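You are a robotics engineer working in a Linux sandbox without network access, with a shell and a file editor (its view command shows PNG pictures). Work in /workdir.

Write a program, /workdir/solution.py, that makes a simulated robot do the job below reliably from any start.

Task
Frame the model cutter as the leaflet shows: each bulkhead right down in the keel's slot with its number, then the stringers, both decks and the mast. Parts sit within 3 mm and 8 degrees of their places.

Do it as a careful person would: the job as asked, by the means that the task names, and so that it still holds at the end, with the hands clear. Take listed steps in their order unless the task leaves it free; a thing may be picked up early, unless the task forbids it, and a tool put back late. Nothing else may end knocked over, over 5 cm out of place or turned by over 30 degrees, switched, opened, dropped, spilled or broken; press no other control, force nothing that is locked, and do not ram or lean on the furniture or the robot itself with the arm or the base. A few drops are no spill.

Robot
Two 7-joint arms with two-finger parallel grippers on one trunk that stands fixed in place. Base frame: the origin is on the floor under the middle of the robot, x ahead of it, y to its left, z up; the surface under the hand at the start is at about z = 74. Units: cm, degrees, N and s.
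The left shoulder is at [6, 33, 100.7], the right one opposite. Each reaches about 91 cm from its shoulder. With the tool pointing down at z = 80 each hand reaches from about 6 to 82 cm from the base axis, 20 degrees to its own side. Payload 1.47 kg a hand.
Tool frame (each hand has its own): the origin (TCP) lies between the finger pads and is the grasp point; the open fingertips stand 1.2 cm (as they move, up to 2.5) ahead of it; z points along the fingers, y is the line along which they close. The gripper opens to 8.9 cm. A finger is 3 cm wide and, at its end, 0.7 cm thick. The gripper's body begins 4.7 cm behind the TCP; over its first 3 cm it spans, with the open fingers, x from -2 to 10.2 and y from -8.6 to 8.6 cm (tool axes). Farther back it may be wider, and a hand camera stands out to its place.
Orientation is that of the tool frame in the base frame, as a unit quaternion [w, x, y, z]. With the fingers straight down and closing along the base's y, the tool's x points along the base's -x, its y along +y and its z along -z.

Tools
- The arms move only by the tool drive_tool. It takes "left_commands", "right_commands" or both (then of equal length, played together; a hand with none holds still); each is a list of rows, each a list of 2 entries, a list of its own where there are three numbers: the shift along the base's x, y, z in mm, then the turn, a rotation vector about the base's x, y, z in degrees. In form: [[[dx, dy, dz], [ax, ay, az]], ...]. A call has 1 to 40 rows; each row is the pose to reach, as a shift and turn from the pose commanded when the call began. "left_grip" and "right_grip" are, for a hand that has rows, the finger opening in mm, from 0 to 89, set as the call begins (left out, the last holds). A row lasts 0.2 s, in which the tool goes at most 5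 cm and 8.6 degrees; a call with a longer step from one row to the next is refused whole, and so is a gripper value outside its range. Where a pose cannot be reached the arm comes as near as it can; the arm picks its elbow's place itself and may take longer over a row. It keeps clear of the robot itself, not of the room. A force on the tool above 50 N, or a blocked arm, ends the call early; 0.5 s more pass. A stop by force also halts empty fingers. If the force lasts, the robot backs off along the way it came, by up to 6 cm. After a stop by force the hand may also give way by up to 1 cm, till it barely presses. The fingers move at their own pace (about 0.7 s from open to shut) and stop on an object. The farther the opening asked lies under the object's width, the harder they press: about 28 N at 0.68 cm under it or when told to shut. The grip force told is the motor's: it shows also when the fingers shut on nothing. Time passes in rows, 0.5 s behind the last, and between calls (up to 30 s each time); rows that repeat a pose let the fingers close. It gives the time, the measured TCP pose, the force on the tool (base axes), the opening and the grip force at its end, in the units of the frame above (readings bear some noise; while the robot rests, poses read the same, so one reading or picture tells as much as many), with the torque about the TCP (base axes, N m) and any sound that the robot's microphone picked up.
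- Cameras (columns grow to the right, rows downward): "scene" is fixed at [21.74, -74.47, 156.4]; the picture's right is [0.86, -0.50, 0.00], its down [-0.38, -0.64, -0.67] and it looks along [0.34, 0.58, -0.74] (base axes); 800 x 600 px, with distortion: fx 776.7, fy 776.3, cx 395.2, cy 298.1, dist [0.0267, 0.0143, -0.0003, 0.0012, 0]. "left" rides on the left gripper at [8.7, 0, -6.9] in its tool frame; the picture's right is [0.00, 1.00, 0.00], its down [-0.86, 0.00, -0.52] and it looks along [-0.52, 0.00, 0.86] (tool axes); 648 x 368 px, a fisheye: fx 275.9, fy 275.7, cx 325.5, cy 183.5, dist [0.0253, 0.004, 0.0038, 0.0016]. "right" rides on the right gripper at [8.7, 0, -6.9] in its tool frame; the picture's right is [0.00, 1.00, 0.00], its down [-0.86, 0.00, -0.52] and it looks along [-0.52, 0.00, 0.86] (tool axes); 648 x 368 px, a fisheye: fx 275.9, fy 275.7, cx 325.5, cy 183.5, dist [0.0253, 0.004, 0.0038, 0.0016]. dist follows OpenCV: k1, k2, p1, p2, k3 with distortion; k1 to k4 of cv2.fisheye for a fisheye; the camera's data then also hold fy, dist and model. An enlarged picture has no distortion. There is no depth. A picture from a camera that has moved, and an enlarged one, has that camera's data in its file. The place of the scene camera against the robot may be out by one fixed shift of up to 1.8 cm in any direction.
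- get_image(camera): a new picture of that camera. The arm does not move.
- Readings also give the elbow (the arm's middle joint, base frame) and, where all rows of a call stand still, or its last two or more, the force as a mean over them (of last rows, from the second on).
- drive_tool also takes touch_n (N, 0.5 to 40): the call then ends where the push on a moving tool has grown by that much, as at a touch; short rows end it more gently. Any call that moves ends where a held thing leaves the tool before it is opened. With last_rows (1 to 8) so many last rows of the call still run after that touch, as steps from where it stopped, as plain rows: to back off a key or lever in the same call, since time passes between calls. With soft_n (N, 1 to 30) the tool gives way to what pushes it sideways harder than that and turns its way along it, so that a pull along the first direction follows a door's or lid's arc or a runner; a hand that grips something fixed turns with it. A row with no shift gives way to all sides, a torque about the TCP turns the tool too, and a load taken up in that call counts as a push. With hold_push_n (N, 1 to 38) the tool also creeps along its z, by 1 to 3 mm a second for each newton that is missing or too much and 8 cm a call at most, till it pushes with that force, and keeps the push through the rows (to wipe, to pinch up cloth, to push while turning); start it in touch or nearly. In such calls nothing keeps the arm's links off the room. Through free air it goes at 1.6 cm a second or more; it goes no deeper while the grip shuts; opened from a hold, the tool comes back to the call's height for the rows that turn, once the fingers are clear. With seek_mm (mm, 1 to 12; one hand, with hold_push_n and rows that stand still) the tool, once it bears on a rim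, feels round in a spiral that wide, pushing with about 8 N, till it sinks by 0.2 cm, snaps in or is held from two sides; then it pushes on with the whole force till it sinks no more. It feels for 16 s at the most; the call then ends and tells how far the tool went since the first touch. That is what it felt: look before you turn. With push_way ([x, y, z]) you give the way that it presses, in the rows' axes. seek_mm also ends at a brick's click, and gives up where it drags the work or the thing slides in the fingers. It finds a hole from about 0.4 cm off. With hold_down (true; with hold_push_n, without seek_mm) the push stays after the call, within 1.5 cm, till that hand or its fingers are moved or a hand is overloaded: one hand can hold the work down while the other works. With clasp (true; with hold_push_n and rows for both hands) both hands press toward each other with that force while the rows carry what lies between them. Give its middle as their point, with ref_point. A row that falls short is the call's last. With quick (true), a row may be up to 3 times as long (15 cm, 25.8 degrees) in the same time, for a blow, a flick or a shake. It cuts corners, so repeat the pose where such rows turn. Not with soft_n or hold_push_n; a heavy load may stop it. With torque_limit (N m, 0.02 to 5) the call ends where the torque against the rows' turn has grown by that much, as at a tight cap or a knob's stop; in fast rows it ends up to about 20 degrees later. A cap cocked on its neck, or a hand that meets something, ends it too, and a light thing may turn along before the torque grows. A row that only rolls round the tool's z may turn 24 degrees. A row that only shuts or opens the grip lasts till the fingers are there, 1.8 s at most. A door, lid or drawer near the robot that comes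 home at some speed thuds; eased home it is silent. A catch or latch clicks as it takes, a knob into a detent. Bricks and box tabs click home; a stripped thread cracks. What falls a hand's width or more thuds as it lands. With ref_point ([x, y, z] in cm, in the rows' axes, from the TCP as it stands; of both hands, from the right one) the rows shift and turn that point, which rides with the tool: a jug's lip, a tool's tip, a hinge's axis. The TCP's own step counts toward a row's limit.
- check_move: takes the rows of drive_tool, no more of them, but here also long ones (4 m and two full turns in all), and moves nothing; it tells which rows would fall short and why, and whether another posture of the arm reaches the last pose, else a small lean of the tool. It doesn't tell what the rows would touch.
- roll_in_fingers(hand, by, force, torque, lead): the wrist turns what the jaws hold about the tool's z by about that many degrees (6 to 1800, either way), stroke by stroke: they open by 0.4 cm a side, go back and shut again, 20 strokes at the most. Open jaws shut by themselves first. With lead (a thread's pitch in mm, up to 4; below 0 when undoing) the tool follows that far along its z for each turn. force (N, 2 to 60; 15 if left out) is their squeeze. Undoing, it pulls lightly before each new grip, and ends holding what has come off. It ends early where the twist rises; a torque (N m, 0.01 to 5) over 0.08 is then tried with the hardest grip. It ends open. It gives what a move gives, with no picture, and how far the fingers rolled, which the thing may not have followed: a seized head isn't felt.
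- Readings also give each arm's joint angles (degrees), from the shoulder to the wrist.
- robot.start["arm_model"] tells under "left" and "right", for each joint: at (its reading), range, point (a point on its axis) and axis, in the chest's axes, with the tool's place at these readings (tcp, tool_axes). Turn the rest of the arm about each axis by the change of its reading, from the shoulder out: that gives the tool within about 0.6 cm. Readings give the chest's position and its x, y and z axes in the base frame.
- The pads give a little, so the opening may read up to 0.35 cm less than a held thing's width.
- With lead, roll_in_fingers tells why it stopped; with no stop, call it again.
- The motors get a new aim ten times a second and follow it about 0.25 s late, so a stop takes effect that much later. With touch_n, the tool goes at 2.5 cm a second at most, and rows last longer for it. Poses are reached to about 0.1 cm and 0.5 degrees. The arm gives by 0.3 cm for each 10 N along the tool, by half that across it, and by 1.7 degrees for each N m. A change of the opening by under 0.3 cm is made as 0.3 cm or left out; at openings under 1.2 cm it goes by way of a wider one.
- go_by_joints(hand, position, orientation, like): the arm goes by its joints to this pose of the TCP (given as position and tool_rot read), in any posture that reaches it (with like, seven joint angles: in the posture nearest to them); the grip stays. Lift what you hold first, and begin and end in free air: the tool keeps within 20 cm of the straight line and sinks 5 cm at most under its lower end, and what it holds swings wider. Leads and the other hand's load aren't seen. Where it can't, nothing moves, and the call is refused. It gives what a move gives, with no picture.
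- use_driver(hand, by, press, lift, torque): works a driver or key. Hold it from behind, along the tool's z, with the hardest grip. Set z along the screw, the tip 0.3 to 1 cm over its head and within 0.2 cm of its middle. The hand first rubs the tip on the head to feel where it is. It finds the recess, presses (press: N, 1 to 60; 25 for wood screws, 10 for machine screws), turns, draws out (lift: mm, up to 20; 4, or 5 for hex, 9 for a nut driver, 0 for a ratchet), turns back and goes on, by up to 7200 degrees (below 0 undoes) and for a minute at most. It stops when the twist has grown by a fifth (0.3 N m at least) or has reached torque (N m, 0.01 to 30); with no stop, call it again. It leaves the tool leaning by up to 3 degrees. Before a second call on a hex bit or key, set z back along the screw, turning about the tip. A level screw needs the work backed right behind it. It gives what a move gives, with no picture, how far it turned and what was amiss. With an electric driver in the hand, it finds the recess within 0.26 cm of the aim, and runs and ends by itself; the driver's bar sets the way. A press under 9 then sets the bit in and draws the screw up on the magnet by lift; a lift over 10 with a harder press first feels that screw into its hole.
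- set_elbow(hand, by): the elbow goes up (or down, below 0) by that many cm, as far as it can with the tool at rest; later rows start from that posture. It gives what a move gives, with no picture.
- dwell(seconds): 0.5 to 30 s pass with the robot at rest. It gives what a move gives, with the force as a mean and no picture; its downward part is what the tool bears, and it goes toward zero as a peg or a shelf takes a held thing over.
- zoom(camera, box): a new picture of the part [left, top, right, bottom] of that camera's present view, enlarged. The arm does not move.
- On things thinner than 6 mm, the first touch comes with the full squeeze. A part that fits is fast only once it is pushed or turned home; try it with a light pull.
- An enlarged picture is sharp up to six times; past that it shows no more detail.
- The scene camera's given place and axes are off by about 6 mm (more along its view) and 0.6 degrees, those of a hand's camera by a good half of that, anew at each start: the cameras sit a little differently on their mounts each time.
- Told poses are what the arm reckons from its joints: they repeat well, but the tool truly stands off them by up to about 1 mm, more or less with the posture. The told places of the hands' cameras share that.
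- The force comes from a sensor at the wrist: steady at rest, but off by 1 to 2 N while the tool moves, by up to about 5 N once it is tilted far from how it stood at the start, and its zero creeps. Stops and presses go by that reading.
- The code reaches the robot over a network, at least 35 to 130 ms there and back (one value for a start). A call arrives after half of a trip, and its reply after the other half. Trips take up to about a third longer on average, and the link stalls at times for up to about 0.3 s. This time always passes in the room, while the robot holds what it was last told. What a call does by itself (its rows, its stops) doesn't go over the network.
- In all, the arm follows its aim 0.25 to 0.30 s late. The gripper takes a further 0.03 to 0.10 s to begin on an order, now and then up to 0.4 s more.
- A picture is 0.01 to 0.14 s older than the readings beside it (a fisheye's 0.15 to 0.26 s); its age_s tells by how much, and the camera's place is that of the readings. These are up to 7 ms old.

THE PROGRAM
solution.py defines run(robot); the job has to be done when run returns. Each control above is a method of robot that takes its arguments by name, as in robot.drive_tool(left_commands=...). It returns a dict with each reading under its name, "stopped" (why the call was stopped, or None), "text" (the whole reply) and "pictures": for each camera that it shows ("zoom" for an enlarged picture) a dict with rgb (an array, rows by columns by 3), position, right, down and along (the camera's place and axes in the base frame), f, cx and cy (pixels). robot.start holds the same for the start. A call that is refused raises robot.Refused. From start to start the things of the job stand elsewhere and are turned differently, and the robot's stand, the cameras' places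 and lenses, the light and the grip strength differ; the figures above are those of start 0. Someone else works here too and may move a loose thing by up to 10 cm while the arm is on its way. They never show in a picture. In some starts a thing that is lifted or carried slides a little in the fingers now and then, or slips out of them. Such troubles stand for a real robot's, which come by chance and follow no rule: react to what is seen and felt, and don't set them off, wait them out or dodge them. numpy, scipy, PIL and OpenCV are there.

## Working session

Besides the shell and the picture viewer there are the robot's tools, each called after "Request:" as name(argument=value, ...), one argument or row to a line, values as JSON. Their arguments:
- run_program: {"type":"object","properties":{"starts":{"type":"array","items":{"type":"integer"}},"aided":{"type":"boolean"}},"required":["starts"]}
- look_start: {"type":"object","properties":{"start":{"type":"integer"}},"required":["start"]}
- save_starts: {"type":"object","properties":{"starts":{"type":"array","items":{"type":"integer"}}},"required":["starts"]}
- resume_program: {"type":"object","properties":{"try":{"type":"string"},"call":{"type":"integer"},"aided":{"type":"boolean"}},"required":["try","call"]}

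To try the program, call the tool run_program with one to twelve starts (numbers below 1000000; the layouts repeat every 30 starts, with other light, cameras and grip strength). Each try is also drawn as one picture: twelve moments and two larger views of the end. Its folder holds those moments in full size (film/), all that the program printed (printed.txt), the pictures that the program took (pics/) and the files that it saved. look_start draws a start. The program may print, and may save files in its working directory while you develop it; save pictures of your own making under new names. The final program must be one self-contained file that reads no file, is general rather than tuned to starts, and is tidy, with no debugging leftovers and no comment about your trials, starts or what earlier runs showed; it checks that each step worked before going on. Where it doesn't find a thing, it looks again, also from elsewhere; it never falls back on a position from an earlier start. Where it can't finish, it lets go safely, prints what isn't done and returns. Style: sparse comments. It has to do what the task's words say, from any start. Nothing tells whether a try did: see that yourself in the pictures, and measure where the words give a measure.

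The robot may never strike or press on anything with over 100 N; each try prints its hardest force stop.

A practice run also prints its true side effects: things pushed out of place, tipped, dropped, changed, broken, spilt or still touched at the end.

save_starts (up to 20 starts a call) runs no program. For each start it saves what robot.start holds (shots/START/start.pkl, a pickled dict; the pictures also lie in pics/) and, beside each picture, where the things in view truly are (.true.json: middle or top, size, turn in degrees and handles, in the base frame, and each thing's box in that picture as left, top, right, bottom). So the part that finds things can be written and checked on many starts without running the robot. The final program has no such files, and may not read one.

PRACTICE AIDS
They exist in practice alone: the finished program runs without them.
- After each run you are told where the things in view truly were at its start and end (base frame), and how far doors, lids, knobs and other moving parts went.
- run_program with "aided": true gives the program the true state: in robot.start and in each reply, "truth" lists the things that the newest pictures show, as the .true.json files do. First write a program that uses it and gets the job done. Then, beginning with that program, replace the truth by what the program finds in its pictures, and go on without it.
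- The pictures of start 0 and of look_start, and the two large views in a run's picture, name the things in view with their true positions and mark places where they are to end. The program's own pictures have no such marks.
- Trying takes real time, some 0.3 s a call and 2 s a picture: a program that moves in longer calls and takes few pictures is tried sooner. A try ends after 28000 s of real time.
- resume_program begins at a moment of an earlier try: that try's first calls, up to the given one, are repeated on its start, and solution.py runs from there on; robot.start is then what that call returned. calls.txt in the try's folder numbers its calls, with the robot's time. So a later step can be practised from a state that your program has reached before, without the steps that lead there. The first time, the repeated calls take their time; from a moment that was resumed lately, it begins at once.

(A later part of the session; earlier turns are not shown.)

```bash
cd /workdir; cat src/c_view.py; cat dev/rec.py dev/full.py dev/e11.py dev/t.py dev/sm.py
```

```text
# ---------------------------------------------------------------- pictures and model fitting

LOOSE = vec(1.5, 1.5, 1.5, 12, 12, 12)


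def sample(image, uv):
    uv = np.asarray(uv, np.float32)
    count = uv.size // 2
    padded = np.zeros((-(-max(count, 1) // 1024) * 1024, 2), np.float32)
    padded[:count] = uv.reshape(-1, 2)
    values = cv2.remap(image, padded.reshape(-1, 1024, 2), None, cv2.INTER_LINEAR)
    return values.reshape(len(padded), -1)[:count].reshape(uv.shape[:-1] + image.shape[2:])


def pixels(lens, local):
    """Projects points given in the camera's frame."""
    if lens.get("model") == "fisheye":
        radius = np.hypot(local[..., 0], local[..., 1]) + 1e-9
        angle = np.arctan2(radius, local[..., 2])
        scale = angle * (1 + sum(k * angle ** (2 * n + 2) for n, k in enumerate(lens["dist"]))) / radius
    else:
        scale = 1 / np.maximum(local[..., 2], 1e-3)
    return np.stack([lens["cx"] + lens["f"] * local[..., 0] * scale,
                     lens["cy"] + lens.get("fy", lens["f"]) * local[..., 1] * scale], -1)


def redness(rgb):
    """High for mahogany; low for the mat, the table and the pale wood."""
    r, g, b = np.moveaxis(np.log(rgb + 6), -1, 0)
    return r - 1.6 * g + 0.6 * b


def warmth(rgb):
    """High for wood; low for the mat, for paper and for paint."""
    return np.log((rgb[..., 0] + 3) / (rgb[..., 2] + 3))


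def timber(rgb, hues):
    """Where the colour is that of wood with a redness in this range; glare bleaches it."""
    return (warmth(rgb) > np.where(rgb[..., 0] > 248, 0.33, 0.68)) & (redness(rgb) > hues[0]) & (redness(rgb) < hues[1])


def camera_frame(picture):
    return frame_of(picture["position"], [picture["right"], picture["down"], picture["along"]])


class View:
    """One picture of a hand camera. `mount` is the camera's true pose in its told frame."""

    def __init__(self, picture, told, mount, screen):
        self.picture, self.told, self.mount, self.screen = picture, told, mount, screen
        self.rgb = picture["rgb"].astype(np.float32)
        smooth = cv2.GaussianBlur(self.rgb, (0, 0), 0.8)
        self.du = cv2.Scharr(smooth, cv2.CV_32F, 1, 0, scale=1 / 32)
        self.dv = cv2.Scharr(smooth, cv2.CV_32F, 0, 1, scale=1 / 32)
        self.grain = max(0.35, float(np.median(np.linalg.norm(self.du[::3, ::3], axis=2))))
        self.blanked = np.zeros(self.rgb.shape[:2], np.uint8)

    @property
    def pose(self):
        return self.told @ self.mount

    def project(self, points):
        return pixels(self.picture, apply(inverse(self.pose), points))

    def covers(self, uv, margin=5):
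        rows, columns = self.rgb.shape[:2]
        inside = np.all((uv > margin) & (uv < (columns - 1 - margin, rows - 1 - margin)), -1)
        if self.picture.get("model") == "fisheye":
            inside &= np.hypot(uv[..., 0] - self.picture["cx"], uv[..., 1] - self.picture["cy"]) < 0.46 * columns
        return inside & (sample(self.blanked, uv) == 0)

    def blank(self, shape):
        """Leaves the edges of this shape out of all later matching."""
        edges, _, _ = self.trace(shape, np.eye(4))
        starts, ends = (self.project(edges[:, 0] + side * edges[:, 1]).round().astype(int) for side in (-0.15, 0.15))
        for start, end in zip(starts.tolist(), ends.tolist()):
            cv2.line(self.blanked, start, end, 255, round(self.picture["f"] / 150))
        self.du[self.blanked > 0] = self.dv[self.blanked > 0] = 0

    def edges_of(self, hues):
        """The gradients beside wood of these hues, squared as complex numbers and in units of the grain."""
        wood = cv2.medianBlur(np.uint8(timber(cv2.blur(self.rgb, (3, 3)), hues)), 7)
        return ((self.du + 1j * self.dv) ** 2).sum(2) / self.grain ** 2 * cv2.dilate(wood, np.ones((7, 7), np.uint8))

    def shows(self, points, others=None):
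        shown = self.covers(self.project(points))
        for screen in (self.screen, others):
            if screen is not None:
                shown[shown] = ~screen.hides(points[shown], self.pose[:3, 3])
        return shown

    def trace(self, shape, pose, others=None):
        """The shape's edges that show here: their rows, pixels and normals in the picture."""
        edges = shape.seen(apply(inverse(pose), self.pose[:3, 3]))
        edges = edges[self.shows(apply(pose, lifted(edges)), others)]
        uv = self.project(apply(pose, edges[:, 0]))
        along = unit(self.project(apply(pose, edges[:, 0] + 0.01 * edges[:, 1])) - uv)
        return edges, uv, along[:, ::-1] * (1, -1)

    def strength(self, uv, normal):
        """Contrast across an edge of this direction, in units of the picture's grain."""
        du, dv = sample(self.du, uv), sample(self.dv, uv)
        nu, nv = normal[..., :1].astype(np.float32), normal[..., 1:].astype(np.float32)
        across = np.linalg.norm(du * nu + dv * nv, axis=-1)
        along = np.linalg.norm(dv * nu - du * nv, axis=-1)
        return np.maximum(across - along, 0) / self.grain

    def snap(self, uv, normal, reach):
        """How far along its normal each point is from an edge of the picture, and how clear that edge is."""
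        steps = np.arange(-reach - 0.5, reach + 1, 0.5)
        profile = self.strength(uv[:, None] + steps[:, None] * normal[:, None], normal[:, None])
        before, here, after = profile[:, :-2], profile[:, 1:-1], profile[:, 2:]
        clear = here ** 2 / (here ** 2 + 16) * ((here >= before) & (here > after) & (here > 2))
        rank = clear * (here + 1e-3) ** 0.25 * np.exp(-(steps[1:-1] / reach) ** 2)
        best = (np.arange(len(uv)), rank.argmax(1))
        fraction = 0.5 * (after - before)[best] / (2 * here - before - after + 1e-6)[best]
        return steps[1:-1][best[1]] + 0.5 * np.clip(fraction, -1, 1), clear[best]


def solve(residuals, x, prior, scale):
    """Robust Gauss-Newton; residuals(x) gives the misses in pixels and their weights."""
    for _ in range(5):
        miss, weight = residuals(x)
        slope = np.stack([(residuals(x + 1e-4 * e)[0] - miss) / 1e-4 for e in np.eye(len(x))], 1)
        weight = weight / (1 + (miss / scale) ** 2) ** 2 * 0.1
        normal = slope.T @ (slope * weight[:, None]) + np.diag(prior ** -2.0)
        x = x - np.linalg.solve(normal, slope.T @ (weight * miss) + x * prior ** -2.0)
    return x


def pairs(view, shape, pose, others, reach):
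    edges, uv, normal = view.trace(shape, pose, others)
    offset, weight = view.snap(uv, normal, reach)
    return edges[:, 0], normal, (uv * normal).sum(1) + offset, weight


def fit(views, shape, pose, freedom, others=None, reaches=(6, 3, 2)):
    """Moves the pose onto the pictures' edges; `freedom` is the spread allowed in each of its six ways."""
    freedom = np.asarray(freedom, float)
    ways = np.eye(6)[freedom > 0]
    x = np.zeros(len(ways))
    for reach in reaches:
        found = [pairs(view, shape, pose @ twist(x @ ways), others, reach) for view in views]

        def residuals(x):
            moved = pose @ twist(x @ ways)
            return (np.concatenate([(view.project(apply(moved, points)) * normal).sum(1) - target
                                    for view, (points, normal, target, _) in zip(views, found)]),
                    np.concatenate([weight for *_, weight in found]))

        x = solve(residuals, x, freedom[freedom > 0], reach / 2)
    return pose @ twist(x @ ways)


def support(views, shape, pose, others=None, within=1.0):
    """The share of the shape's edges that the pictures bear out, and how many were looked for."""
    hits = []
    for view in views:
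        _, uv, normal = view.trace(shape, pose, others)
        offset, weight = view.snap(uv, normal, max(within, 2))
        hits.append((np.abs(offset) < within) & (weight > 0.3))
    hits = np.concatenate(hits)
    return hits.sum() / max(len(hits), 30), len(hits)


def hand_eye(found, shape, pose):
    """The camera's mount and the shape's level pose that explain its fitted poses, and the mean miss in cm."""
    seen = [view.trace(shape, fitted)[0][::10, 0] for view, fitted in found]

    def misses(x):
        return np.concatenate([apply(view.told @ twist(x[:6]) @ inverse(view.pose) @ fitted, points)
                               - apply(pose @ flat(x[6], x[7], 0, x[8]), points)
                               for (view, fitted), points in zip(found, seen)])

    x = least_squares(lambda x: np.r_[misses(x).ravel(), 0.3 * x[:6]], np.zeros(9)).x
    return twist(x[:6]), pose @ flat(x[6], x[7], 0, x[8]), np.linalg.norm(misses(x), axis=1).mean()


def nearby(views, shape, pose, moves, others=None, count=3):
    """The poses, among these moves of the given one, whose edges lie best on the pictures'."""
    poses, places, strengths = pose @ np.array([twist(move) for move in moves]), [], []
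    for view in views:
        edges, _, normal = view.trace(shape, pose, others)
        some = slice(None, None, 1 + len(edges) // 250)
        points, normal = edges[some, 0], normal[some]
        uv = view.project(points @ poses[:, :3, :3].transpose(0, 2, 1) + poses[:, None, :3, 3])
        places.append(uv)
        strengths.append(np.max([view.strength(uv + side * normal, normal) for side in (-1.5, 0, 1.5)], 0))
    uv, strength = np.concatenate(places, 1), np.concatenate(strengths, 1)
    score, best = (strength / (strength + 6)).sum(1), []
    while len(best) < count and score.max() > 3:
        best.append(score.argmax())
        score[np.linalg.norm(uv - uv[best[-1]], axis=2).mean(1) < 4] = 0
    return [poses[k] for k in best] or [pose]


def match(views, shape, pose, moves, freedom, others=None, count=3, reaches=(6, 3, 2)):
    """The best fit that begins at one of these moves of the pose: its support and the pose."""
    guesses = nearby(views, shape, pose, moves, others, count)
    poses = [fit(views, shape, guess, freedom, others, reaches) for guess in guesses]
    return max(((support(views, shape, pose, others)[0], pose) for pose in poses), key=first_item)


def settle(views, shape, pose, moves, freedom, others=None, reaches=(6, 3, 2)):
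    """Like `match`, but it leaves the given pose only for a clearly better one."""
    still = match(views, shape, pose, np.zeros((1, 6)), freedom, others, 1, reaches)
    moved = match(views, shape, pose, moves, freedom, others, 4, reaches)
    return moved if moved[0] > still[0] + 0.06 else still


def lattice(*ways):
    """All moves made of one value for each of the six ways."""
    return np.array(list(itertools.product(*[np.atleast_1d(way) for way in ways])), float)


def spread(limit, step):
    return np.arange(-round(limit / step), round(limit / step) + 1) * step


def edge_maps(image):
    """How clearly an edge runs through each cell, for normals 15 degrees apart."""
    dx, dy = (cv2.Scharr(image, cv2.CV_32F, *way, scale=1 / 32) for way in ((0, 1), (1, 0)))
    xx, xy, yy = (dx * dx).sum(2), (dx * dy).sum(2), (dy * dy).sum(2)
    maps = []
    for angle in np.radians(np.arange(0, 180, 15)):
        c, s = float(np.cos(angle)), float(np.sin(angle))
        across = np.abs(xx * c * c + 2 * xy * c * s + yy * s * s)
        strength = np.maximum(np.sqrt(across) - 1.5 * np.sqrt(np.abs(xx + yy - across)), 0)
        clear = cv2.dilate(strength / (strength + 8), np.ones((2, 2), np.uint8))
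        maps.append(clear - 0.5 * cv2.blur(clear, (15, 15)))
    return maps * 2


def mahogany_maps(image, cell):
    """How clearly mahogany ends in each cell, for outward normals 15 degrees apart."""
    red = cv2.GaussianBlur(redness(image), (0, 0), 0.7)
    maps = []
    for angle in np.radians(np.arange(0, 360, 15)):
        inside, outside = (cv2.warpAffine(red, np.c_[np.eye(2), offset / cell * vec(np.sin(angle), np.cos(angle))],
                                          red.shape[::-1]) for offset in (0.4, -0.9))
        maps.append(np.tanh((inside - outside) / 0.15))
    return maps


def sweep(view, shape, rest, region, others=None, count=5):
    """Likely poses of a shape that lies as `rest`, anywhere in the region and turned any way."""
    lying = Shape().add(shape, rest)
    edges = lying.edges[(lying.edges[:, 2:, 2].max(1) > 0.99) & ~lying.hides(lifted(lying.edges), 1000 * Z)]
    normals = np.cross(edges[:, 1], Z)
    normals *= np.where((normals * edges[:, 2:].sum(1)).sum(1) < 0, -1, 1)[:, None]
    chosen = np.random.default_rng(0).permutation(len(edges))
    if shape.mahogany:
        chosen = chosen[~lying.hides((edges[:, 0] + normals)[chosen] * (1, 1, 0), 1000 * Z)]
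    points, normals = edges[chosen[:120], 0], normals[chosen[:120]]
    radius = np.linalg.norm(points[:, :2], axis=1).max()
    cell = np.clip(radius / 40, 0.17, 0.4)
    rim = int(radius / cell) + 2
    xs, ys = (np.arange(low - rim * cell, high + rim * cell, cell) for low, high in region)
    bands, maps = np.round(points[:, 2] / 0.8), {}
    for band in set(bands):
        ground = np.stack(np.broadcast_arrays(xs[:, None], ys[None], np.median(points[bands == band, 2])), -1)
        image = cv2.GaussianBlur(sample(view.rgb, view.project(ground)), (0, 0), 0.5)
        coarse = ground[1::3, 1::3]
        free = view.shows(coarse.reshape(-1, 3), others).reshape(coarse.shape[:2]).astype(np.float32)
        free = cv2.resize(cv2.erode(free, np.ones((3, 3), np.uint8)), image.shape[1::-1])
        maps[band] = [layer * free for layer in (mahogany_maps(image, cell) if shape.mahogany else edge_maps(image))]
    size = len(xs) - 2 * rim, len(ys) - 2 * rim
    peaks = []
    for yaw in np.arange(0, 360, np.degrees(2 * cell / radius)):
        corners = np.round(apply(turn(Z, yaw), points)[:, :2] / cell).astype(int) + rim
        bins = np.round((np.degrees(np.arctan2(normals[:, 1], normals[:, 0])) + yaw) / 15).astype(int) % 24
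        score = np.zeros(size, np.float32)
        for (i, j), band, k in zip(corners, bands, bins):
            score += maps[band][k][i:i + size[0], j:j + size[1]]
        for _ in range(3):
            i, j = np.unravel_index(score.argmax(), size)
            peaks.append((score[i, j] / len(points), xs[i + rim], ys[j + rim], yaw))
            score[max(i - rim, 0):i + rim, max(j - rim, 0):j + rim] = 0
    best = []
    for score, x, y, yaw in sorted(peaks, reverse=True):
        if len(best) < count and all(np.hypot(x - a, y - b) > radius or abs(wrap(yaw - c)) > 20 for _, a, b, c in best):
            best.append((score, x, y, yaw))
    return [(score, flat(x, y, 0, yaw) @ rest) for score, x, y, yaw in best]


def sphere(count, symmetries):
    """Directions all round, without those from which a shape with these symmetries looks the same."""
    k = np.arange(count) + 0.5
    z = 1 - 2 * k / count
    kept = np.zeros((0, 3))
    for direction in np.c_[np.sqrt(1 - z * z) * np.cos(2.4 * k), np.sqrt(1 - z * z) * np.sin(2.4 * k), z]:
        if all((kept @ symmetry[:3, :3] @ direction).max(initial=-1) < 1 - 3.5 / count for symmetry in symmetries):
            kept = np.r_[kept, [direction]]
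    return kept


def clear_edges(view, hues, uv, size):
    """How clearly an edge of such wood runs within `size` pixels of these, for normals 15 degrees apart."""
    gradients, maps = view.edges_of(hues), []
    for angle in np.radians(np.arange(0, 180, 15)):
        across = np.abs(np.abs(gradients) + (gradients * np.exp(-2j * angle)).real).astype(np.float32) / 2
        strength = np.maximum(np.sqrt(across) - 2 * np.sqrt(np.abs(np.abs(gradients) - across)), 0)
        clear = sample(cv2.dilate(strength ** 2 / (strength ** 2 + 25), np.ones((size, size), np.uint8)), uv)
        maps.append((100 * (clear - 0.6 * cv2.blur(clear, (13, 13)))).astype(np.int16))
    return maps


def scan(view, part, point, count=30):
    """Likely poses of a part that lies any way round, on or a little over the table near the point."""
    eye, middle = view.pose[:3, 3], part.middle
    radius, distance = np.linalg.norm(part.corners - middle, axis=1).max(), np.linalg.norm(point - eye)
    camera = turned(view.pose, swivel(view.pose[:3, 2], point - eye))
    cell = np.clip(radius / 27, 0.16, 0.3) / distance
    rim, size = int(1.4 * radius / distance / cell) + 2, 2 * int(0.36 / cell)
    steps = (np.arange(size + 2 * rim) - size / 2 - rim) * cell
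    offsets = np.stack(np.broadcast_arrays(steps[:, None], steps[None], 0), -1)
    angles = np.linalg.norm(offsets, axis=-1, keepdims=True)
    rays = (np.sin(angles) * unit(offsets) + np.cos(angles) * Z) @ camera[:3, :3].T
    maps = clear_edges(view, part.hues, view.project(eye + rays), int(0.9 * cell * view.picture["f"]) * 2 + 1)
    rays = rays[rim:-rim, rim:-rim]
    ranges = {}
    for far in distance * 1.11 ** np.arange(-3, 4):
        possible = np.abs(eye[2] + far * rays[..., 2] - TABLE - 5.3) < 5.3 + 0.05 * far
        rows, columns = np.nonzero(possible)
        if len(rows) > 50:
            window = slice(rows.min(), rows.max() + 1), slice(columns.min(), columns.max() + 1)
            ranges[far] = window, possible[window]
    peaks = []
    for direction in sphere(150, part.symmetries):
        facing = swivel(direction, -Z)
        edges = part.shape.seen(middle + distance * direction)
        if len(edges) < 20:
            continue
        local, along = apply(facing, edges[:, 0] - middle), apply(facing, edges[:, 1]) @ (1, 1j, 0)
        lengths = np.cumsum(np.abs(along))
        some = np.searchsorted(lengths, (np.arange(44) + 0.5) / 44 * lengths[-1])
        points, normals = local[some] @ (1, 1j, 0) * distance / (distance + local[some, 2]), 1j * along[some]
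        bulk = (0.5 + cv2.contourArea(cv2.convexHull(np.float32(local[:, :2]))) / radius ** 2) ** 0.3
        for roll in np.arange(0, 360, np.clip(45 / radius, 3, 12)):
            spin = np.exp(1j * np.radians(roll))
            layers = [maps[k] for k in np.round(np.angle(normals * spin, deg=True) / 15).astype(int) % 12]
            for far, ((rows, columns), possible) in ranges.items():
                cells = points * spin / far / cell + (rim + rows.start + 0.5) + 1j * (rim + columns.start + 0.5)
                score = np.zeros(possible.shape, np.int16)
                for layer, i, j in zip(layers, cells.real.astype(int).tolist(), cells.imag.astype(int).tolist()):
                    score += layer[i:i + len(score), j:j + score.shape[1]]
                score *= possible
                best = np.unravel_index(score.argmax(), score.shape)
                peaks.append((score[best] * bulk, rays[rows, columns][best], far, roll, facing))
    poses = []
    for _, ray, far, roll, facing in sorted(peaks, key=first_item, reverse=True)[:3000]:
        pose = turned(camera, swivel(camera[:3, 2], ray)) @ shift(z=far) @ turn(Z, roll) @ facing @ shift(*-middle)
        alike = [other for known_ray, other in poses if known_ray @ ray > np.cos(1.5 / distance)]
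        if len(alike) < 5 and all(gap(pose, other)[1] > 25 for other in alike):
            poses.append((ray, pose))
        if len(poses) == count:
            break
    return [pose for _, pose in poses]


def evidence(views, shape, pose, others, within=1.5):
    share, count = support(views, shape, pose, others, within)
    return (share - 0.3) * count


def plate_poses(views, part, point, others):
    """Poses of a plate, lying any way round, that pictures from several sides may agree on."""
    shape = part.shape
    for view in views:
        poses = [fit([view], shape, pose, LOOSE, None, (12, 6, 3)) for pose in scan(view, part, point)]
        for pose in sorted(poses, key=lambda pose: -evidence([view], shape, pose, None))[:6]:
            ray = pose[:3, :3].T @ unit(apply(pose, part.middle) - view.pose[:3, 3])
            for other in views:
                if other is not view:
                    guess = nearby([other], shape, pose, spread(4, 0.1)[:, None] * np.r_[ray, 0, 0, 0], None, 1)[0]
                    yield fit(views, shape, guess, LOOSE, others, (12, 6, 3, 2))


class Strips:
    """How clearly a strip of wood runs along each line of an enlarged picture, by the line's angle and offset."""

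    def __init__(self, view, hues, halves):
        self.view, self.centre, self.reach = view, (len(view.rgb) - 1) / 2 * (1 + 1j), len(view.rgb)
        gradients = view.edges_of(hues)
        v, u = np.nonzero(np.abs(gradients) > 9)
        points, gradients = u + 1j * v - self.centre, gradients[v, u]
        sizes, votes = np.abs(gradients), np.zeros((720, 2 * self.reach), np.float32)
        for k, spin in enumerate(np.exp(-1j * np.radians(np.arange(720) / 2))):
            near = (gradients * spin ** 2).real > 0.96 * sizes
            offsets = np.round((points[near] * spin).real).astype(int) + self.reach
            votes[k] = np.bincount(offsets, sizes[near] / (sizes[near] + 25), 2 * self.reach)
        self.score = np.max([np.minimum(np.roll(votes, half, 1), np.roll(votes, -half, 1)) for half in halves], 0)
        self.score = cv2.GaussianBlur(self.score, (0, 0), 1)

    def along(self, starts, ends):
        """The scores of the lines through these pairs of points in space."""
        a, b = (self.view.project(points) @ (1, 1j) - self.centre for points in (starts, ends))
        angle = np.angle(1j * (b - a)) % (2 * np.pi)
        return sample(self.score, np.stack([(a * np.exp(-1j * angle)).real + self.reach, 2 * np.degrees(angle)], -1))

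    def best(self, count):
        """The clearest strips, each as the normal of its plane through the camera."""
        score, lens = self.score[:360].copy(), self.view.picture
        for _ in range(count):
            angle, offset = np.unravel_index(score.argmax(), score.shape)
            score[max(angle - 5, 0):angle + 6, max(offset - 7, 0):offset + 8] = 0
            ends = self.centre + (offset - self.reach + 1j * vec(-150, 150)) * np.exp(1j * np.radians(angle / 2))
            rays = np.c_[ends.real - lens["cx"], ends.imag - lens["cy"], [lens["f"]] * 2]
            yield self.view.pose[:3, :3] @ unit(np.cross(*rays))


def rod_lines(strips, point, slopes, count):
    """Lines with these slopes that pass near the point and along a strip in each picture, as frames with x along them."""
    slopes, offsets, lines = np.radians(slopes)[:, None, None], spread(9, 0.15)[:, None], []
    for own in strips:
        for normal in own.best(12):
            flatwise = unit(np.cross(Z, normal))
            ways = np.cos(slopes) * flatwise + np.sin(slopes) * np.cross(normal, flatwise)
            middles = point - (point - own.view.pose[:3, 3]) @ normal * normal + offsets * np.cross(normal, ways)
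            score = np.sum([np.sqrt(strip.along(middles - 4 * ways, middles + 4 * ways)) for strip in strips], 0)
            best = np.unravel_index(score.argmax(), score.shape)
            way = ways[best[0], 0]
            lines.append((score[best], frame_of(middles[best], [way, unit(np.cross(Z, way)), unit(Z - way[2] * way)])))
    kept = []
    for _, line in sorted(lines, key=first_item, reverse=True):
        if all(np.abs(apply(inverse(line) @ other, [-6 * X, 6 * X])[:, 1:]).max() > 0.4 for other in kept):
            kept.append(line)
    return kept[:count]


def rod_poses(views, part, point, others):
    """Poses of a rod, lying any way round, that pictures from several sides may agree on."""
    shape, axis, strips = part.shape, part.axis, []
    for view in views:
        scale = view.picture["f"] / np.linalg.norm(point - view.pose[:3, 3])
        strips.append(Strips(view, part.hues, range(int(0.3 * scale), int(1.0 * scale))))
    lines = rod_lines(strips, point, spread(27, 0.6), 10) + rod_lines(strips, point, 90.3 + spread(63, 1), 4)
    for line, spin in itertools.product(lines, (np.eye(4), turn(Z, 180) if part.painted.any() else turn(X, 90))):
        pose = line @ spin @ swivel(axis, X) @ shift(*-part.middle)
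        for within in (5, 1.5):
            pose = max((pose @ shift(*x * axis) for x in spread(15, 1.5)),
                       key=lambda pose: evidence(views, shape, pose, None, within))
            pose = fit(views, shape, pose, LOOSE * (1 - np.r_[axis, 0, 0, 0]), others, (8, 4))
        pose = nearby(views, shape, pose, spread(2.5, 0.05)[:, None] * np.r_[axis, 0, 0, 0], others, 1)[0]
        yield fit(views, shape, pose, LOOSE, others, (6, 3, 2))


import pickle as _pk, time as _time, sys as _sys, traceback as _tb
LOG=[]; WORLD=[]
_look=Arm.look
def _rec(self,points=None,tag=None):
    v=_look(self,points)
    f=_sys._getframe(1)
    while f.f_code.co_name.startswith('<'): f=f.f_back
    b=WORLD[0]; o=b.other(self)
    LOG.append(dict(tag=tag or f.f_code.co_name,hand=self.side,pic=v.picture,told=v.told,mount=self.mount.copy(),tool=self.pose,opening=self.opening,time=self.readings['time'],truth=self.readings.get('truth'),
        world={t.name:(t.pose,getattr(t.holder,'name',getattr(t.holder,'side',None))) for t in b.known()},other=(o.pose,o.opening),points=points))
    return v
Arm.look=_rec
def save(): _pk.dump(LOG,open('log.pkl','wb'))
np.set_printoptions(precision=2,suppress=True,linewidth=200,legacy='1.25')
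def show(T): return np.r_[T[:3,3],rotvec(T)]
def _fmt(x):
    if isinstance(x,tuple): return '('+' '.join(map(_fmt,x))+')'
    if isinstance(x,np.ndarray): return '['+' '.join(f'{v:.2f}'.rstrip('0').rstrip('.') for v in x.ravel())+']'
    return f'{x:.2f}' if isinstance(x,float) else str(x)
def note(*a):
    open('notes.txt','a').write(f'[{len(LOG)-1} {WORLD[0].right.readings["time"]:.0f}] '+' '.join(map(_fmt,a))[:260]+'\n')
def with_drops(b,drops,seed):
    """drops: {part name: [modes]}; a mode is lift, way or hover."""
    rng=np.random.default_rng(seed); travel=b.travel; grasp=b.grasp
    def let_go(arm,part,mode):
        note('DROP',part.name,mode,part.centre); arm.grip(arm.opening+1.5); arm.grip(0); raise Trouble('dropped for the test')
    def _grasp(arm,part,grip):
        ok=grasp(arm,part,grip)
        if ok and drops.get(part.name,[0])[:1]==['lift'] and b.other(arm).opening>8:
            drops[part.name].pop(0); arm.move(shift(rng.uniform(-.5,.5),rng.uniform(-.5,.5),0)@shift(z=rng.uniform(5,9))@arm.aim) if not arm.move(shift(z=3)@arm.aim) else 0; let_go(arm,part,'lift')
        return ok
    def _travel(arm,goal):
        for part in b.on(arm):
            if drops.get(part.name):
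                mode=drops[part.name].pop(0)
                if mode=='way':
                    s=rng.uniform(.05,.95); a=arm.aim; g=turned(a,turn(s*rotvec(goal@inverse(a)))); g[:3,3]=a[:3,3]+s*(goal-a)[:3,3]
                    g=shift(z=CRUISE-apply(g,box_corners(b.outline(arm)))[:,2].min())@g
                    if arm.reaches(g): goal=g
                travel(arm,goal); let_go(arm,part,mode)
        return travel(arm,goal)
    b.travel=_travel; b.grasp=_grasp
def dev_run(robot,job):
    b=Builder(robot); WORLD.append(b); t0=_time.process_time()
    try: job(b)
    except Trouble as t: print('GAVE UP',t)
    except Exception: print(_tb.format_exc()[-700:])
    except Budget: print("OVER BUDGET")
    finally: save(); print(len(LOG),'pics',round(_time.process_time()-t0),'s cpu')
class Budget(BaseException): pass
BUDGET=[260]
_rec0=Arm.look
def _rec1(self,points=None):
    if len(LOG)>BUDGET[0]: raise Budget
    f=_sys._getframe(1)
    while f.f_code.co_name.startswith('<'): f=f.f_back
    return _rec0(self,points,f.f_code.co_name)
Arm.look=_rec1
_run=run
def run(robot):
    t0=_time.process_time()
    try: _run(robot)
    except Exception: print(_tb.format_exc()[-700:])
    except Budget: print("OVER BUDGET")
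    finally: save(); print(len(LOG),'pics',round(_time.process_time()-t0),'s cpu')
def run(robot):
    BUDGET[0]=330
    def job(b):
        b.survey()
        seed=int(abs(b.keel.pose[0,3])*1000); r=np.random.default_rng(seed)
        D={f'bulkhead {r.integers(1,10)}':['lift'],'first stringer':[r.choice(['lift','way','hover'])],'fore deck':['lift'],'aft deck':[r.choice(['lift','way'])],'mast':['lift']}
        with_drops(b,D,seed)
        for part in b.parts:
            n=len(LOG); b.fit_part(part); save()
            if part.holder is not b.keel: print('FAILED',part.name,len(LOG)-n)
        for a in b.arms: b.stand_clear(a)
    dev_run(robot,job)
exec(open('/workdir/dev/mock.py').read())
for s in map(int,sys.argv[1:]):
    try: b=world(s)
    except IndexError: print(s,'no truth'); continue
    print(s,' '.join(carry(b,p) for p in b.parts),flush=True)
import sys,re,glob
for d in sorted(glob.glob(f'/workdir/runs/{sys.argv[1]}_start{sys.argv[2] if len(sys.argv)>2 else "*"}')):
    print('==',d[14:]); low={}
    for l in open(d+'/notes.txt'):
        l=l.rstrip(); w=l.split('] ',1)[1].split()
        if w[0] in('spot','calibrate'): continue
        m=re.search(r' (\d\.\d\d) \[([^\]]*)\]$',l)
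        if w[0] in('locate','rack','held','keel','SEATED') and m:
            v=list(map(float,m[2].split())); s=float(m[1]); k=w[0]
            if s>.62 and max(map(abs,v[:3]))<(.2 if k in('held','SEATED') else .35): low[k]=min(low.get(k,1),s); continue
        if w[0]=='rack' and not m: continue
        if w[0]=='PICK' and l.endswith(' 0.00') and float(l.split('[')[-2].split()[-2])<2.1: continue
        if w[0]=='grasp' and w[1]=='None' and abs(float(w[2])-float(w[3]))<.1: continue
        if w[0]=='push':
            v=re.findall(r'\[([^\]]*)\]',l); drop=float(w[3])
            if v[1]=='0 0' and abs(float(v[2].split()[2])-drop)<.15: continue
        if w[0]=='press' and abs(float(w[3])) <.25: continue
        print(l[:170])
    print(low)
```

```bash
cd /workdir; grep -h "stand rack" runs/02[0-3]*/notes.txt | awk '{print $5}' | sort -n | awk '{a[NR]=$1} END{for(i=1;i<=NR;i+=int(NR/25)+1) printf "%s ", a[i]; print NR}'; grep -h "stand keel" runs/02[0-3]*/notes.txt | awk '{print $5}' | sort -n | awk '{a[NR]=$1} END{for(i=1;i<=NR;i+=int(NR/25)+1) printf "%s ", a[i]; print NR}'; cut -c1-190 runs/023_start9/notes.txt | head -70; cat dev/mock.py
```

```text
0.00 0.00 0.00 0.52 0.61 0.68 0.71 0.76 0.79 0.82 0.84 0.86 0.88 0.90 0.91 0.93 0.94 0.95 0.95 0.96 0.97 0.98 0.99 1.00 208
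0.00 0.40 0.83 0.85 0.87 0.88 0.89 0.91 0.94 0.94 0.95 0.95 0.96 0.96 0.97 0.97 0.98 0.98 0.98 0.99 0.99 1.00 1.00 1.00 208
[2 289]   stand keel 0.97 1134 [0.04 0.04 -0.05 0.05 0.05 -0.01]
[2 289]   stand rack 0.71 4730 [-0.01 -0.02 -0.06 0.02 0.08 -0.2]
[2 289]   identify bulkhead 3 2 0 False
[2 289]   identify bulkhead 3 38 0.78 [44.59 0.39 81.04 10.37 10.28 89.31]
[5 319]   stand keel 0.95 1814 [-0.02 0.02 0 -0 0.04 0.01]
[5 319]   stand rack 0.70 4769 [-0.02 0.01 0 -0.02 -0.02 0.01]
[5 319]   identify bulkhead 3 2 0.80 [44.6 0.4 81.03 10.19 10.3 89.33]
[5 319] TROUBLE the bulkhead 3 has to wait for the other bulkheads
[5 319] PICK bulkhead 4 right 1.47 0.50 [0 0 1.21 0 -180 0] 0.06
[6 329] locate bulkhead 4 0.94 [0.05 0.03 0.01 -0 -0.12 0.16]
[6 329]   rack 0.85 [0.01 0.01 0.1 0.04 -0.03 0.1]
[6 338] grasp None 0.50 0.48 [-0.02 0.03 -0.13 0.09 -0.14 -0.01] [0.1 -0.4 0.6]
[7 349] held bulkhead 4 0.81 [0.02 0.02 -0.05 -0 -0.06 0.04]
[7 349]   keel 0.97 [-0.01 0.01 0.07 -0.03 -0.08 0.04]
[8 352] held bulkhead 4 0.77 [0.01 0.02 -0.04 0 -0.12 0.08]
[8 352]   keel 0.96 [-0.02 -0.01 -0.02 -0 -0.01 -0.04]
[8 361]   push [0 0] 0.85 [0.03 -0.04 0.86 0.22 -0.01 -0.13] [0.1 -0.4 0.3] False
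[8 371]   press [-0 0.06 -0.01 -0.23 0.23 0.06]
[9 374] SEATED bulkhead 4 0.83 [0.02 -0.02 0.01 0.02 -0.02 -0.1]
[9 374] PICK bulkhead 5 right 1.47 0.50 [0 0 1.21 0 -180 0] 0.06
[10 382] locate bulkhead 5 0.89 [0 0.05 0.01 -0 -0.16 0.14]
[10 382]   rack 0.93 [-0.01 0.04 0.06 0 -0.09 0.04]
[10 391] grasp None 0.50 0.52 [0.04 0.03 -0.13 0.09 -0.02 -0] [0.1 -0.5 0.5]
[11 402] held bulkhead 5 0.86 [0 0.02 -0.04 -0.01 0.16 0.15]
[11 402]   keel 0.97 [0 0.01 0 -0.01 0.02 0.02]
[12 405] held bulkhead 5 0.80 [0.01 0.02 -0.05 0.01 0.28 0.08]
[12 405]   keel 0.96 [0.02 0.02 -0.01 -0.01 -0.01 -0]
[12 414]   push [0 0] 0.85 [-0 0.01 0.87 0.07 0.04 -0.16] [0.1 -0.7 0.4] False
[12 423]   press [0.02 0.03 -0.01 -0.08 -0.24 0.07]
[13 426] SEATED bulkhead 5 0.87 [0.01 -0.01 0 -0.01 -0.05 -0.55]
[13 426] PICK bulkhead 6 right 0.00 0.50 [0 0 -0.89 180 -0 -0] 0.06
[14 439] locate bulkhead 6 0.88 [0.05 -0.02 0.01 -0 0.11 0.13]
[14 439]   rack 0.87 [0.06 -0 0.06 0.04 -0.02 0.07]
[14 448] grasp None 0.50 0.52 [0.05 0.01 -0.04 0.07 -0.25 -0.21] [0.3 -0.4 0.7]
[15 460] held bulkhead 6 0.88 [0.01 0.02 -0.06 0.02 0.08 0.08]
[15 460]   keel 0.96 [-0 0.01 0.01 0.04 0.03 0.06]
[16 462] held bulkhead 6 0.93 [0.01 0.02 -0.06 0.02 0.08 0.04]
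[16 462]   keel 0.95 [0.02 -0.02 -0.01 0.02 0.01 0]
[16 471]   push [0 0] 1.25 [-0.01 -0.03 1.28 -0.16 -0.13 0.16] [0.2 -0.3 0.7] False
[16 480]   press [0.05 -0.05 -0.04 -0.17 -0.06 -0.21]
[17 483] SEATED bulkhead 6 0.92 [0.01 -0.02 0.01 -0.01 0.02 -0.06]
[17 483] TROUBLE the bulkhead 7 has to wait for the other bulkheads
[17 483] PICK bulkhead 8 right 0.00 0.50 [0 0 -0.89 0 -180 0] 0.06
[18 495] locate bulkhead 8 0.88 [0.07 0.01 0.01 -0.01 -0.02 0.15]
[18 495]   rack 0.83 [0.03 0.02 0.09 0.12 -0.03 0.07]
[18 504] grasp None 0.50 0.48 [-0.02 -0 -0.11 0.01 -0.12 -0.04] [0.2 0 0.4]
[19 514] held bulkhead 8 0.93 [0.01 0.02 -0.06 0.01 -0.18 0.04]
[19 514]   keel 0.96 [-0.01 0.03 0.01 -0.01 -0.02 -0.01]
[20 517] held bulkhead 8 0.91 [0.02 0.02 -0.06 0.02 -0.13 0.06]
[20 517]   keel 0.97 [-0.01 0.01 -0.01 0.01 0.01 -0.01]
[20 525]   push [0 0] 1.35 [0.03 0.03 1.38 0.16 -0.07 0.05] [-0.1 0 0.3] False
[20 533]   press [0.03 -0.03 -0.21 -0.18 0.06 -0.11]
[21 536] SEATED bulkhead 8 0.93 [0 0.01 0.01 0.04 -0.06 0.02]
[21 536] PICK bulkhead 9 right 0.00 0.50 [0 0 -0.89 180 -0 -0] 0.06
[22 546] locate bulkhead 9 0.89 [-0.01 0.02 0 -0.09 -0.01 0.07]
[22 546]   rack 0.82 [0.03 0 0.09 -0.07 -0.05 -0.03]
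[22 555] grasp None 0.50 0.48 [-0.02 -0.06 -0.11 -0.1 0.11 -0.19] [0.2 -0.2 0.5]
[23 566] held bulkhead 9 0.81 [0.01 0.03 -0.03 0.03 -0.01 -0.03]
[23 566]   keel 0.97 [-0 0 0 -0.02 0.01 -0.01]
[24 569] held bulkhead 9 0.92 [0.02 0.02 -0.03 0.03 0.12 0.01]
[24 569]   keel 0.97 [0.02 -0.01 0.02 -0.01 -0.01 0.02]
[24 576]   push [0 0] 1.45 [-0 0 1.45 -0.01 0.12 0.09] [-0.1 -0.2 0.3] False
[24 585]   press [0.05 -0.04 -0 -0.04 -0.24 -0.1]
[25 588] SEATED bulkhead 9 0.94 [0 -0.02 0.01 0 0 -0.69]
[28 615]   stand keel 0.96 1778 [-0.02 -0.06 -0.07 0.04 0.04 -0.06]
[28 615]   stand rack 0.80 2916 [-0.01 -0.03 0 0.04 -0.01 -0.05]
[28 615]   identify bulkhead 7 2 0.77 [45.08 1.12 81.08 -3.34 3.65 -90.04]
[28 615] DRAG [43.91 0.41 83.51 -126.99 127.57 0] [-3.45 0.02 0]
[28 634]   touched [0.06 -0.03 -0.06 -0.24 -0.08 -0.1] [-0.2 -0.2 0.7]
[28 637]   dragged [0.03 3.48 0.19 -0.24 -0.08 -0.1] [-0.1 -0.2 0.3]
exec(open('/workdir/dev/common.py').read())
LOG=[{},{}]
VERB=False
def note(*a):
    if VERB: print(*a)
WORDS='one two three four five six seven eight nine'.split()
class Fake:
    class Refused(Exception): pass
    def __init__(s,start): s.start=pickle.load(open(f'/workdir/shots/{start}/start.pkl','rb'))
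def set_pose(arm,goal,angles=None,opening=None):
    x,y,z,w=Rotation.from_matrix(goal[:3,:3]).as_quat()
    arm.readings[arm.side+'_position']=goal[:3,3].copy(); arm.readings[arm.side+'_tool_rot']=[w,x,y,z]; arm.aim=goal
    a=angles if angles is not None else arm.chain.posture(goal)
    if a is not None: arm.readings[arm.side+'_joint angles']=a
    if opening is not None: arm.readings[arm.side+'_gripper_width']=opening
def _move(s,goal,opening=None,**k): set_pose(s,goal,opening=opening)
Arm.move=_move
Arm.swing=lambda s,goal,angles: set_pose(s,goal,angles)
def _grip(s,o): s.readings[s.side+'_gripper_width']=o
Arm.grip=_grip
def world(start):
    b=Builder(Fake(start)); T=truth(start); by=lambda n:[t for t in T if n in t['name']]
    def place(thing,t,holder=None,yaw=0):
        R=turn(Z,t['yaw']+yaw); p=shift(*t['centre'])@R@shift(*-thing.middle); p[2,3]=t['foot_top_z'][0]-thing.corners[:,2].min(); thing.put(p,holder)
    place(b.keel,by('cutter keel')[0])
    at={n:shift(x,y,0.8+BULKHEADS[n][1]) for x,col in zip((-11.8,0,11.8),((6,3,7),(1,9,2),(8,4,5))) for y,n in zip((-4.8,0,4.8),col)}
    if by('bulkhead rack'): place(b.rack,by('bulkhead rack')[0])
    else:
        n=[n for n in at if by('number '+WORDS[n-1])][0]; place(b.bulkheads[n-1],by('number '+WORDS[n-1])[0]); b.rack.put(b.bulkheads[n-1].pose@inverse(at[n]))
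    for n,p in enumerate(b.bulkheads,1): p.put(b.rack.pose@at[n],b.rack)
    b.mast.put(b.rack.pose@SOCKET,b.rack)
    for p,t in zip(b.stringers,by('stringer')): place(p,t)
    for p,n,dy in zip(b.decks,('fore deck','aft deck'),(26,-28)):
        if by(n): place(p,by(n)[0])
        else: p.put(flat(b.rack.pose[0,3],b.rack.pose[1,3]+dy,TABLE,start*50))
    def grasp(arm,part,grip):
        set_pose(arm,part.pose@grip.tool,opening=grip.width); part.holder,part.offset=arm,inverse(grip.tool); part.gripped=part.offset; part.measured=False; b.trail.append(f'{arm.side[0]}{grip.cost:.1f}/{tilt(arm.pose):.0f}'); return True
    def measure(arm,part):
        helper=b.other(arm); ok=b.viewpoint(helper,part.centre,28,sorted(heading(arm.pose[:3,1])+np.arange(0,360,30),key=lambda y:abs(wrap(y-heading(part.centre-helper.shoulder))))[:5],22)
        b.trail.append('m' if ok else 'NOVIEW'); part.in_doubt=False; part.measured=True
    b.ground=cv2.convexHull(np.float32(b.obstacles()[:,:2])); b.trail=[]; b.grasp=grasp; b.measure=measure
    b.locate=b.steady=b.sight=b.seated=lambda *a:True
    return b
Arm.look=lambda s,p=None: None
def carry(b,part,n=8):
    b.trail=[]; t=time.time()
    try:
        for _ in range(n):
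            b.advance(part)
            if part.holder is b.keel: break
    except Trouble as e: b.trail.append('FAIL '+str(e))
    return ','.join(b.trail)+(f' {time.time()-t:.0f}s' if time.time()-t>5 else '')
```

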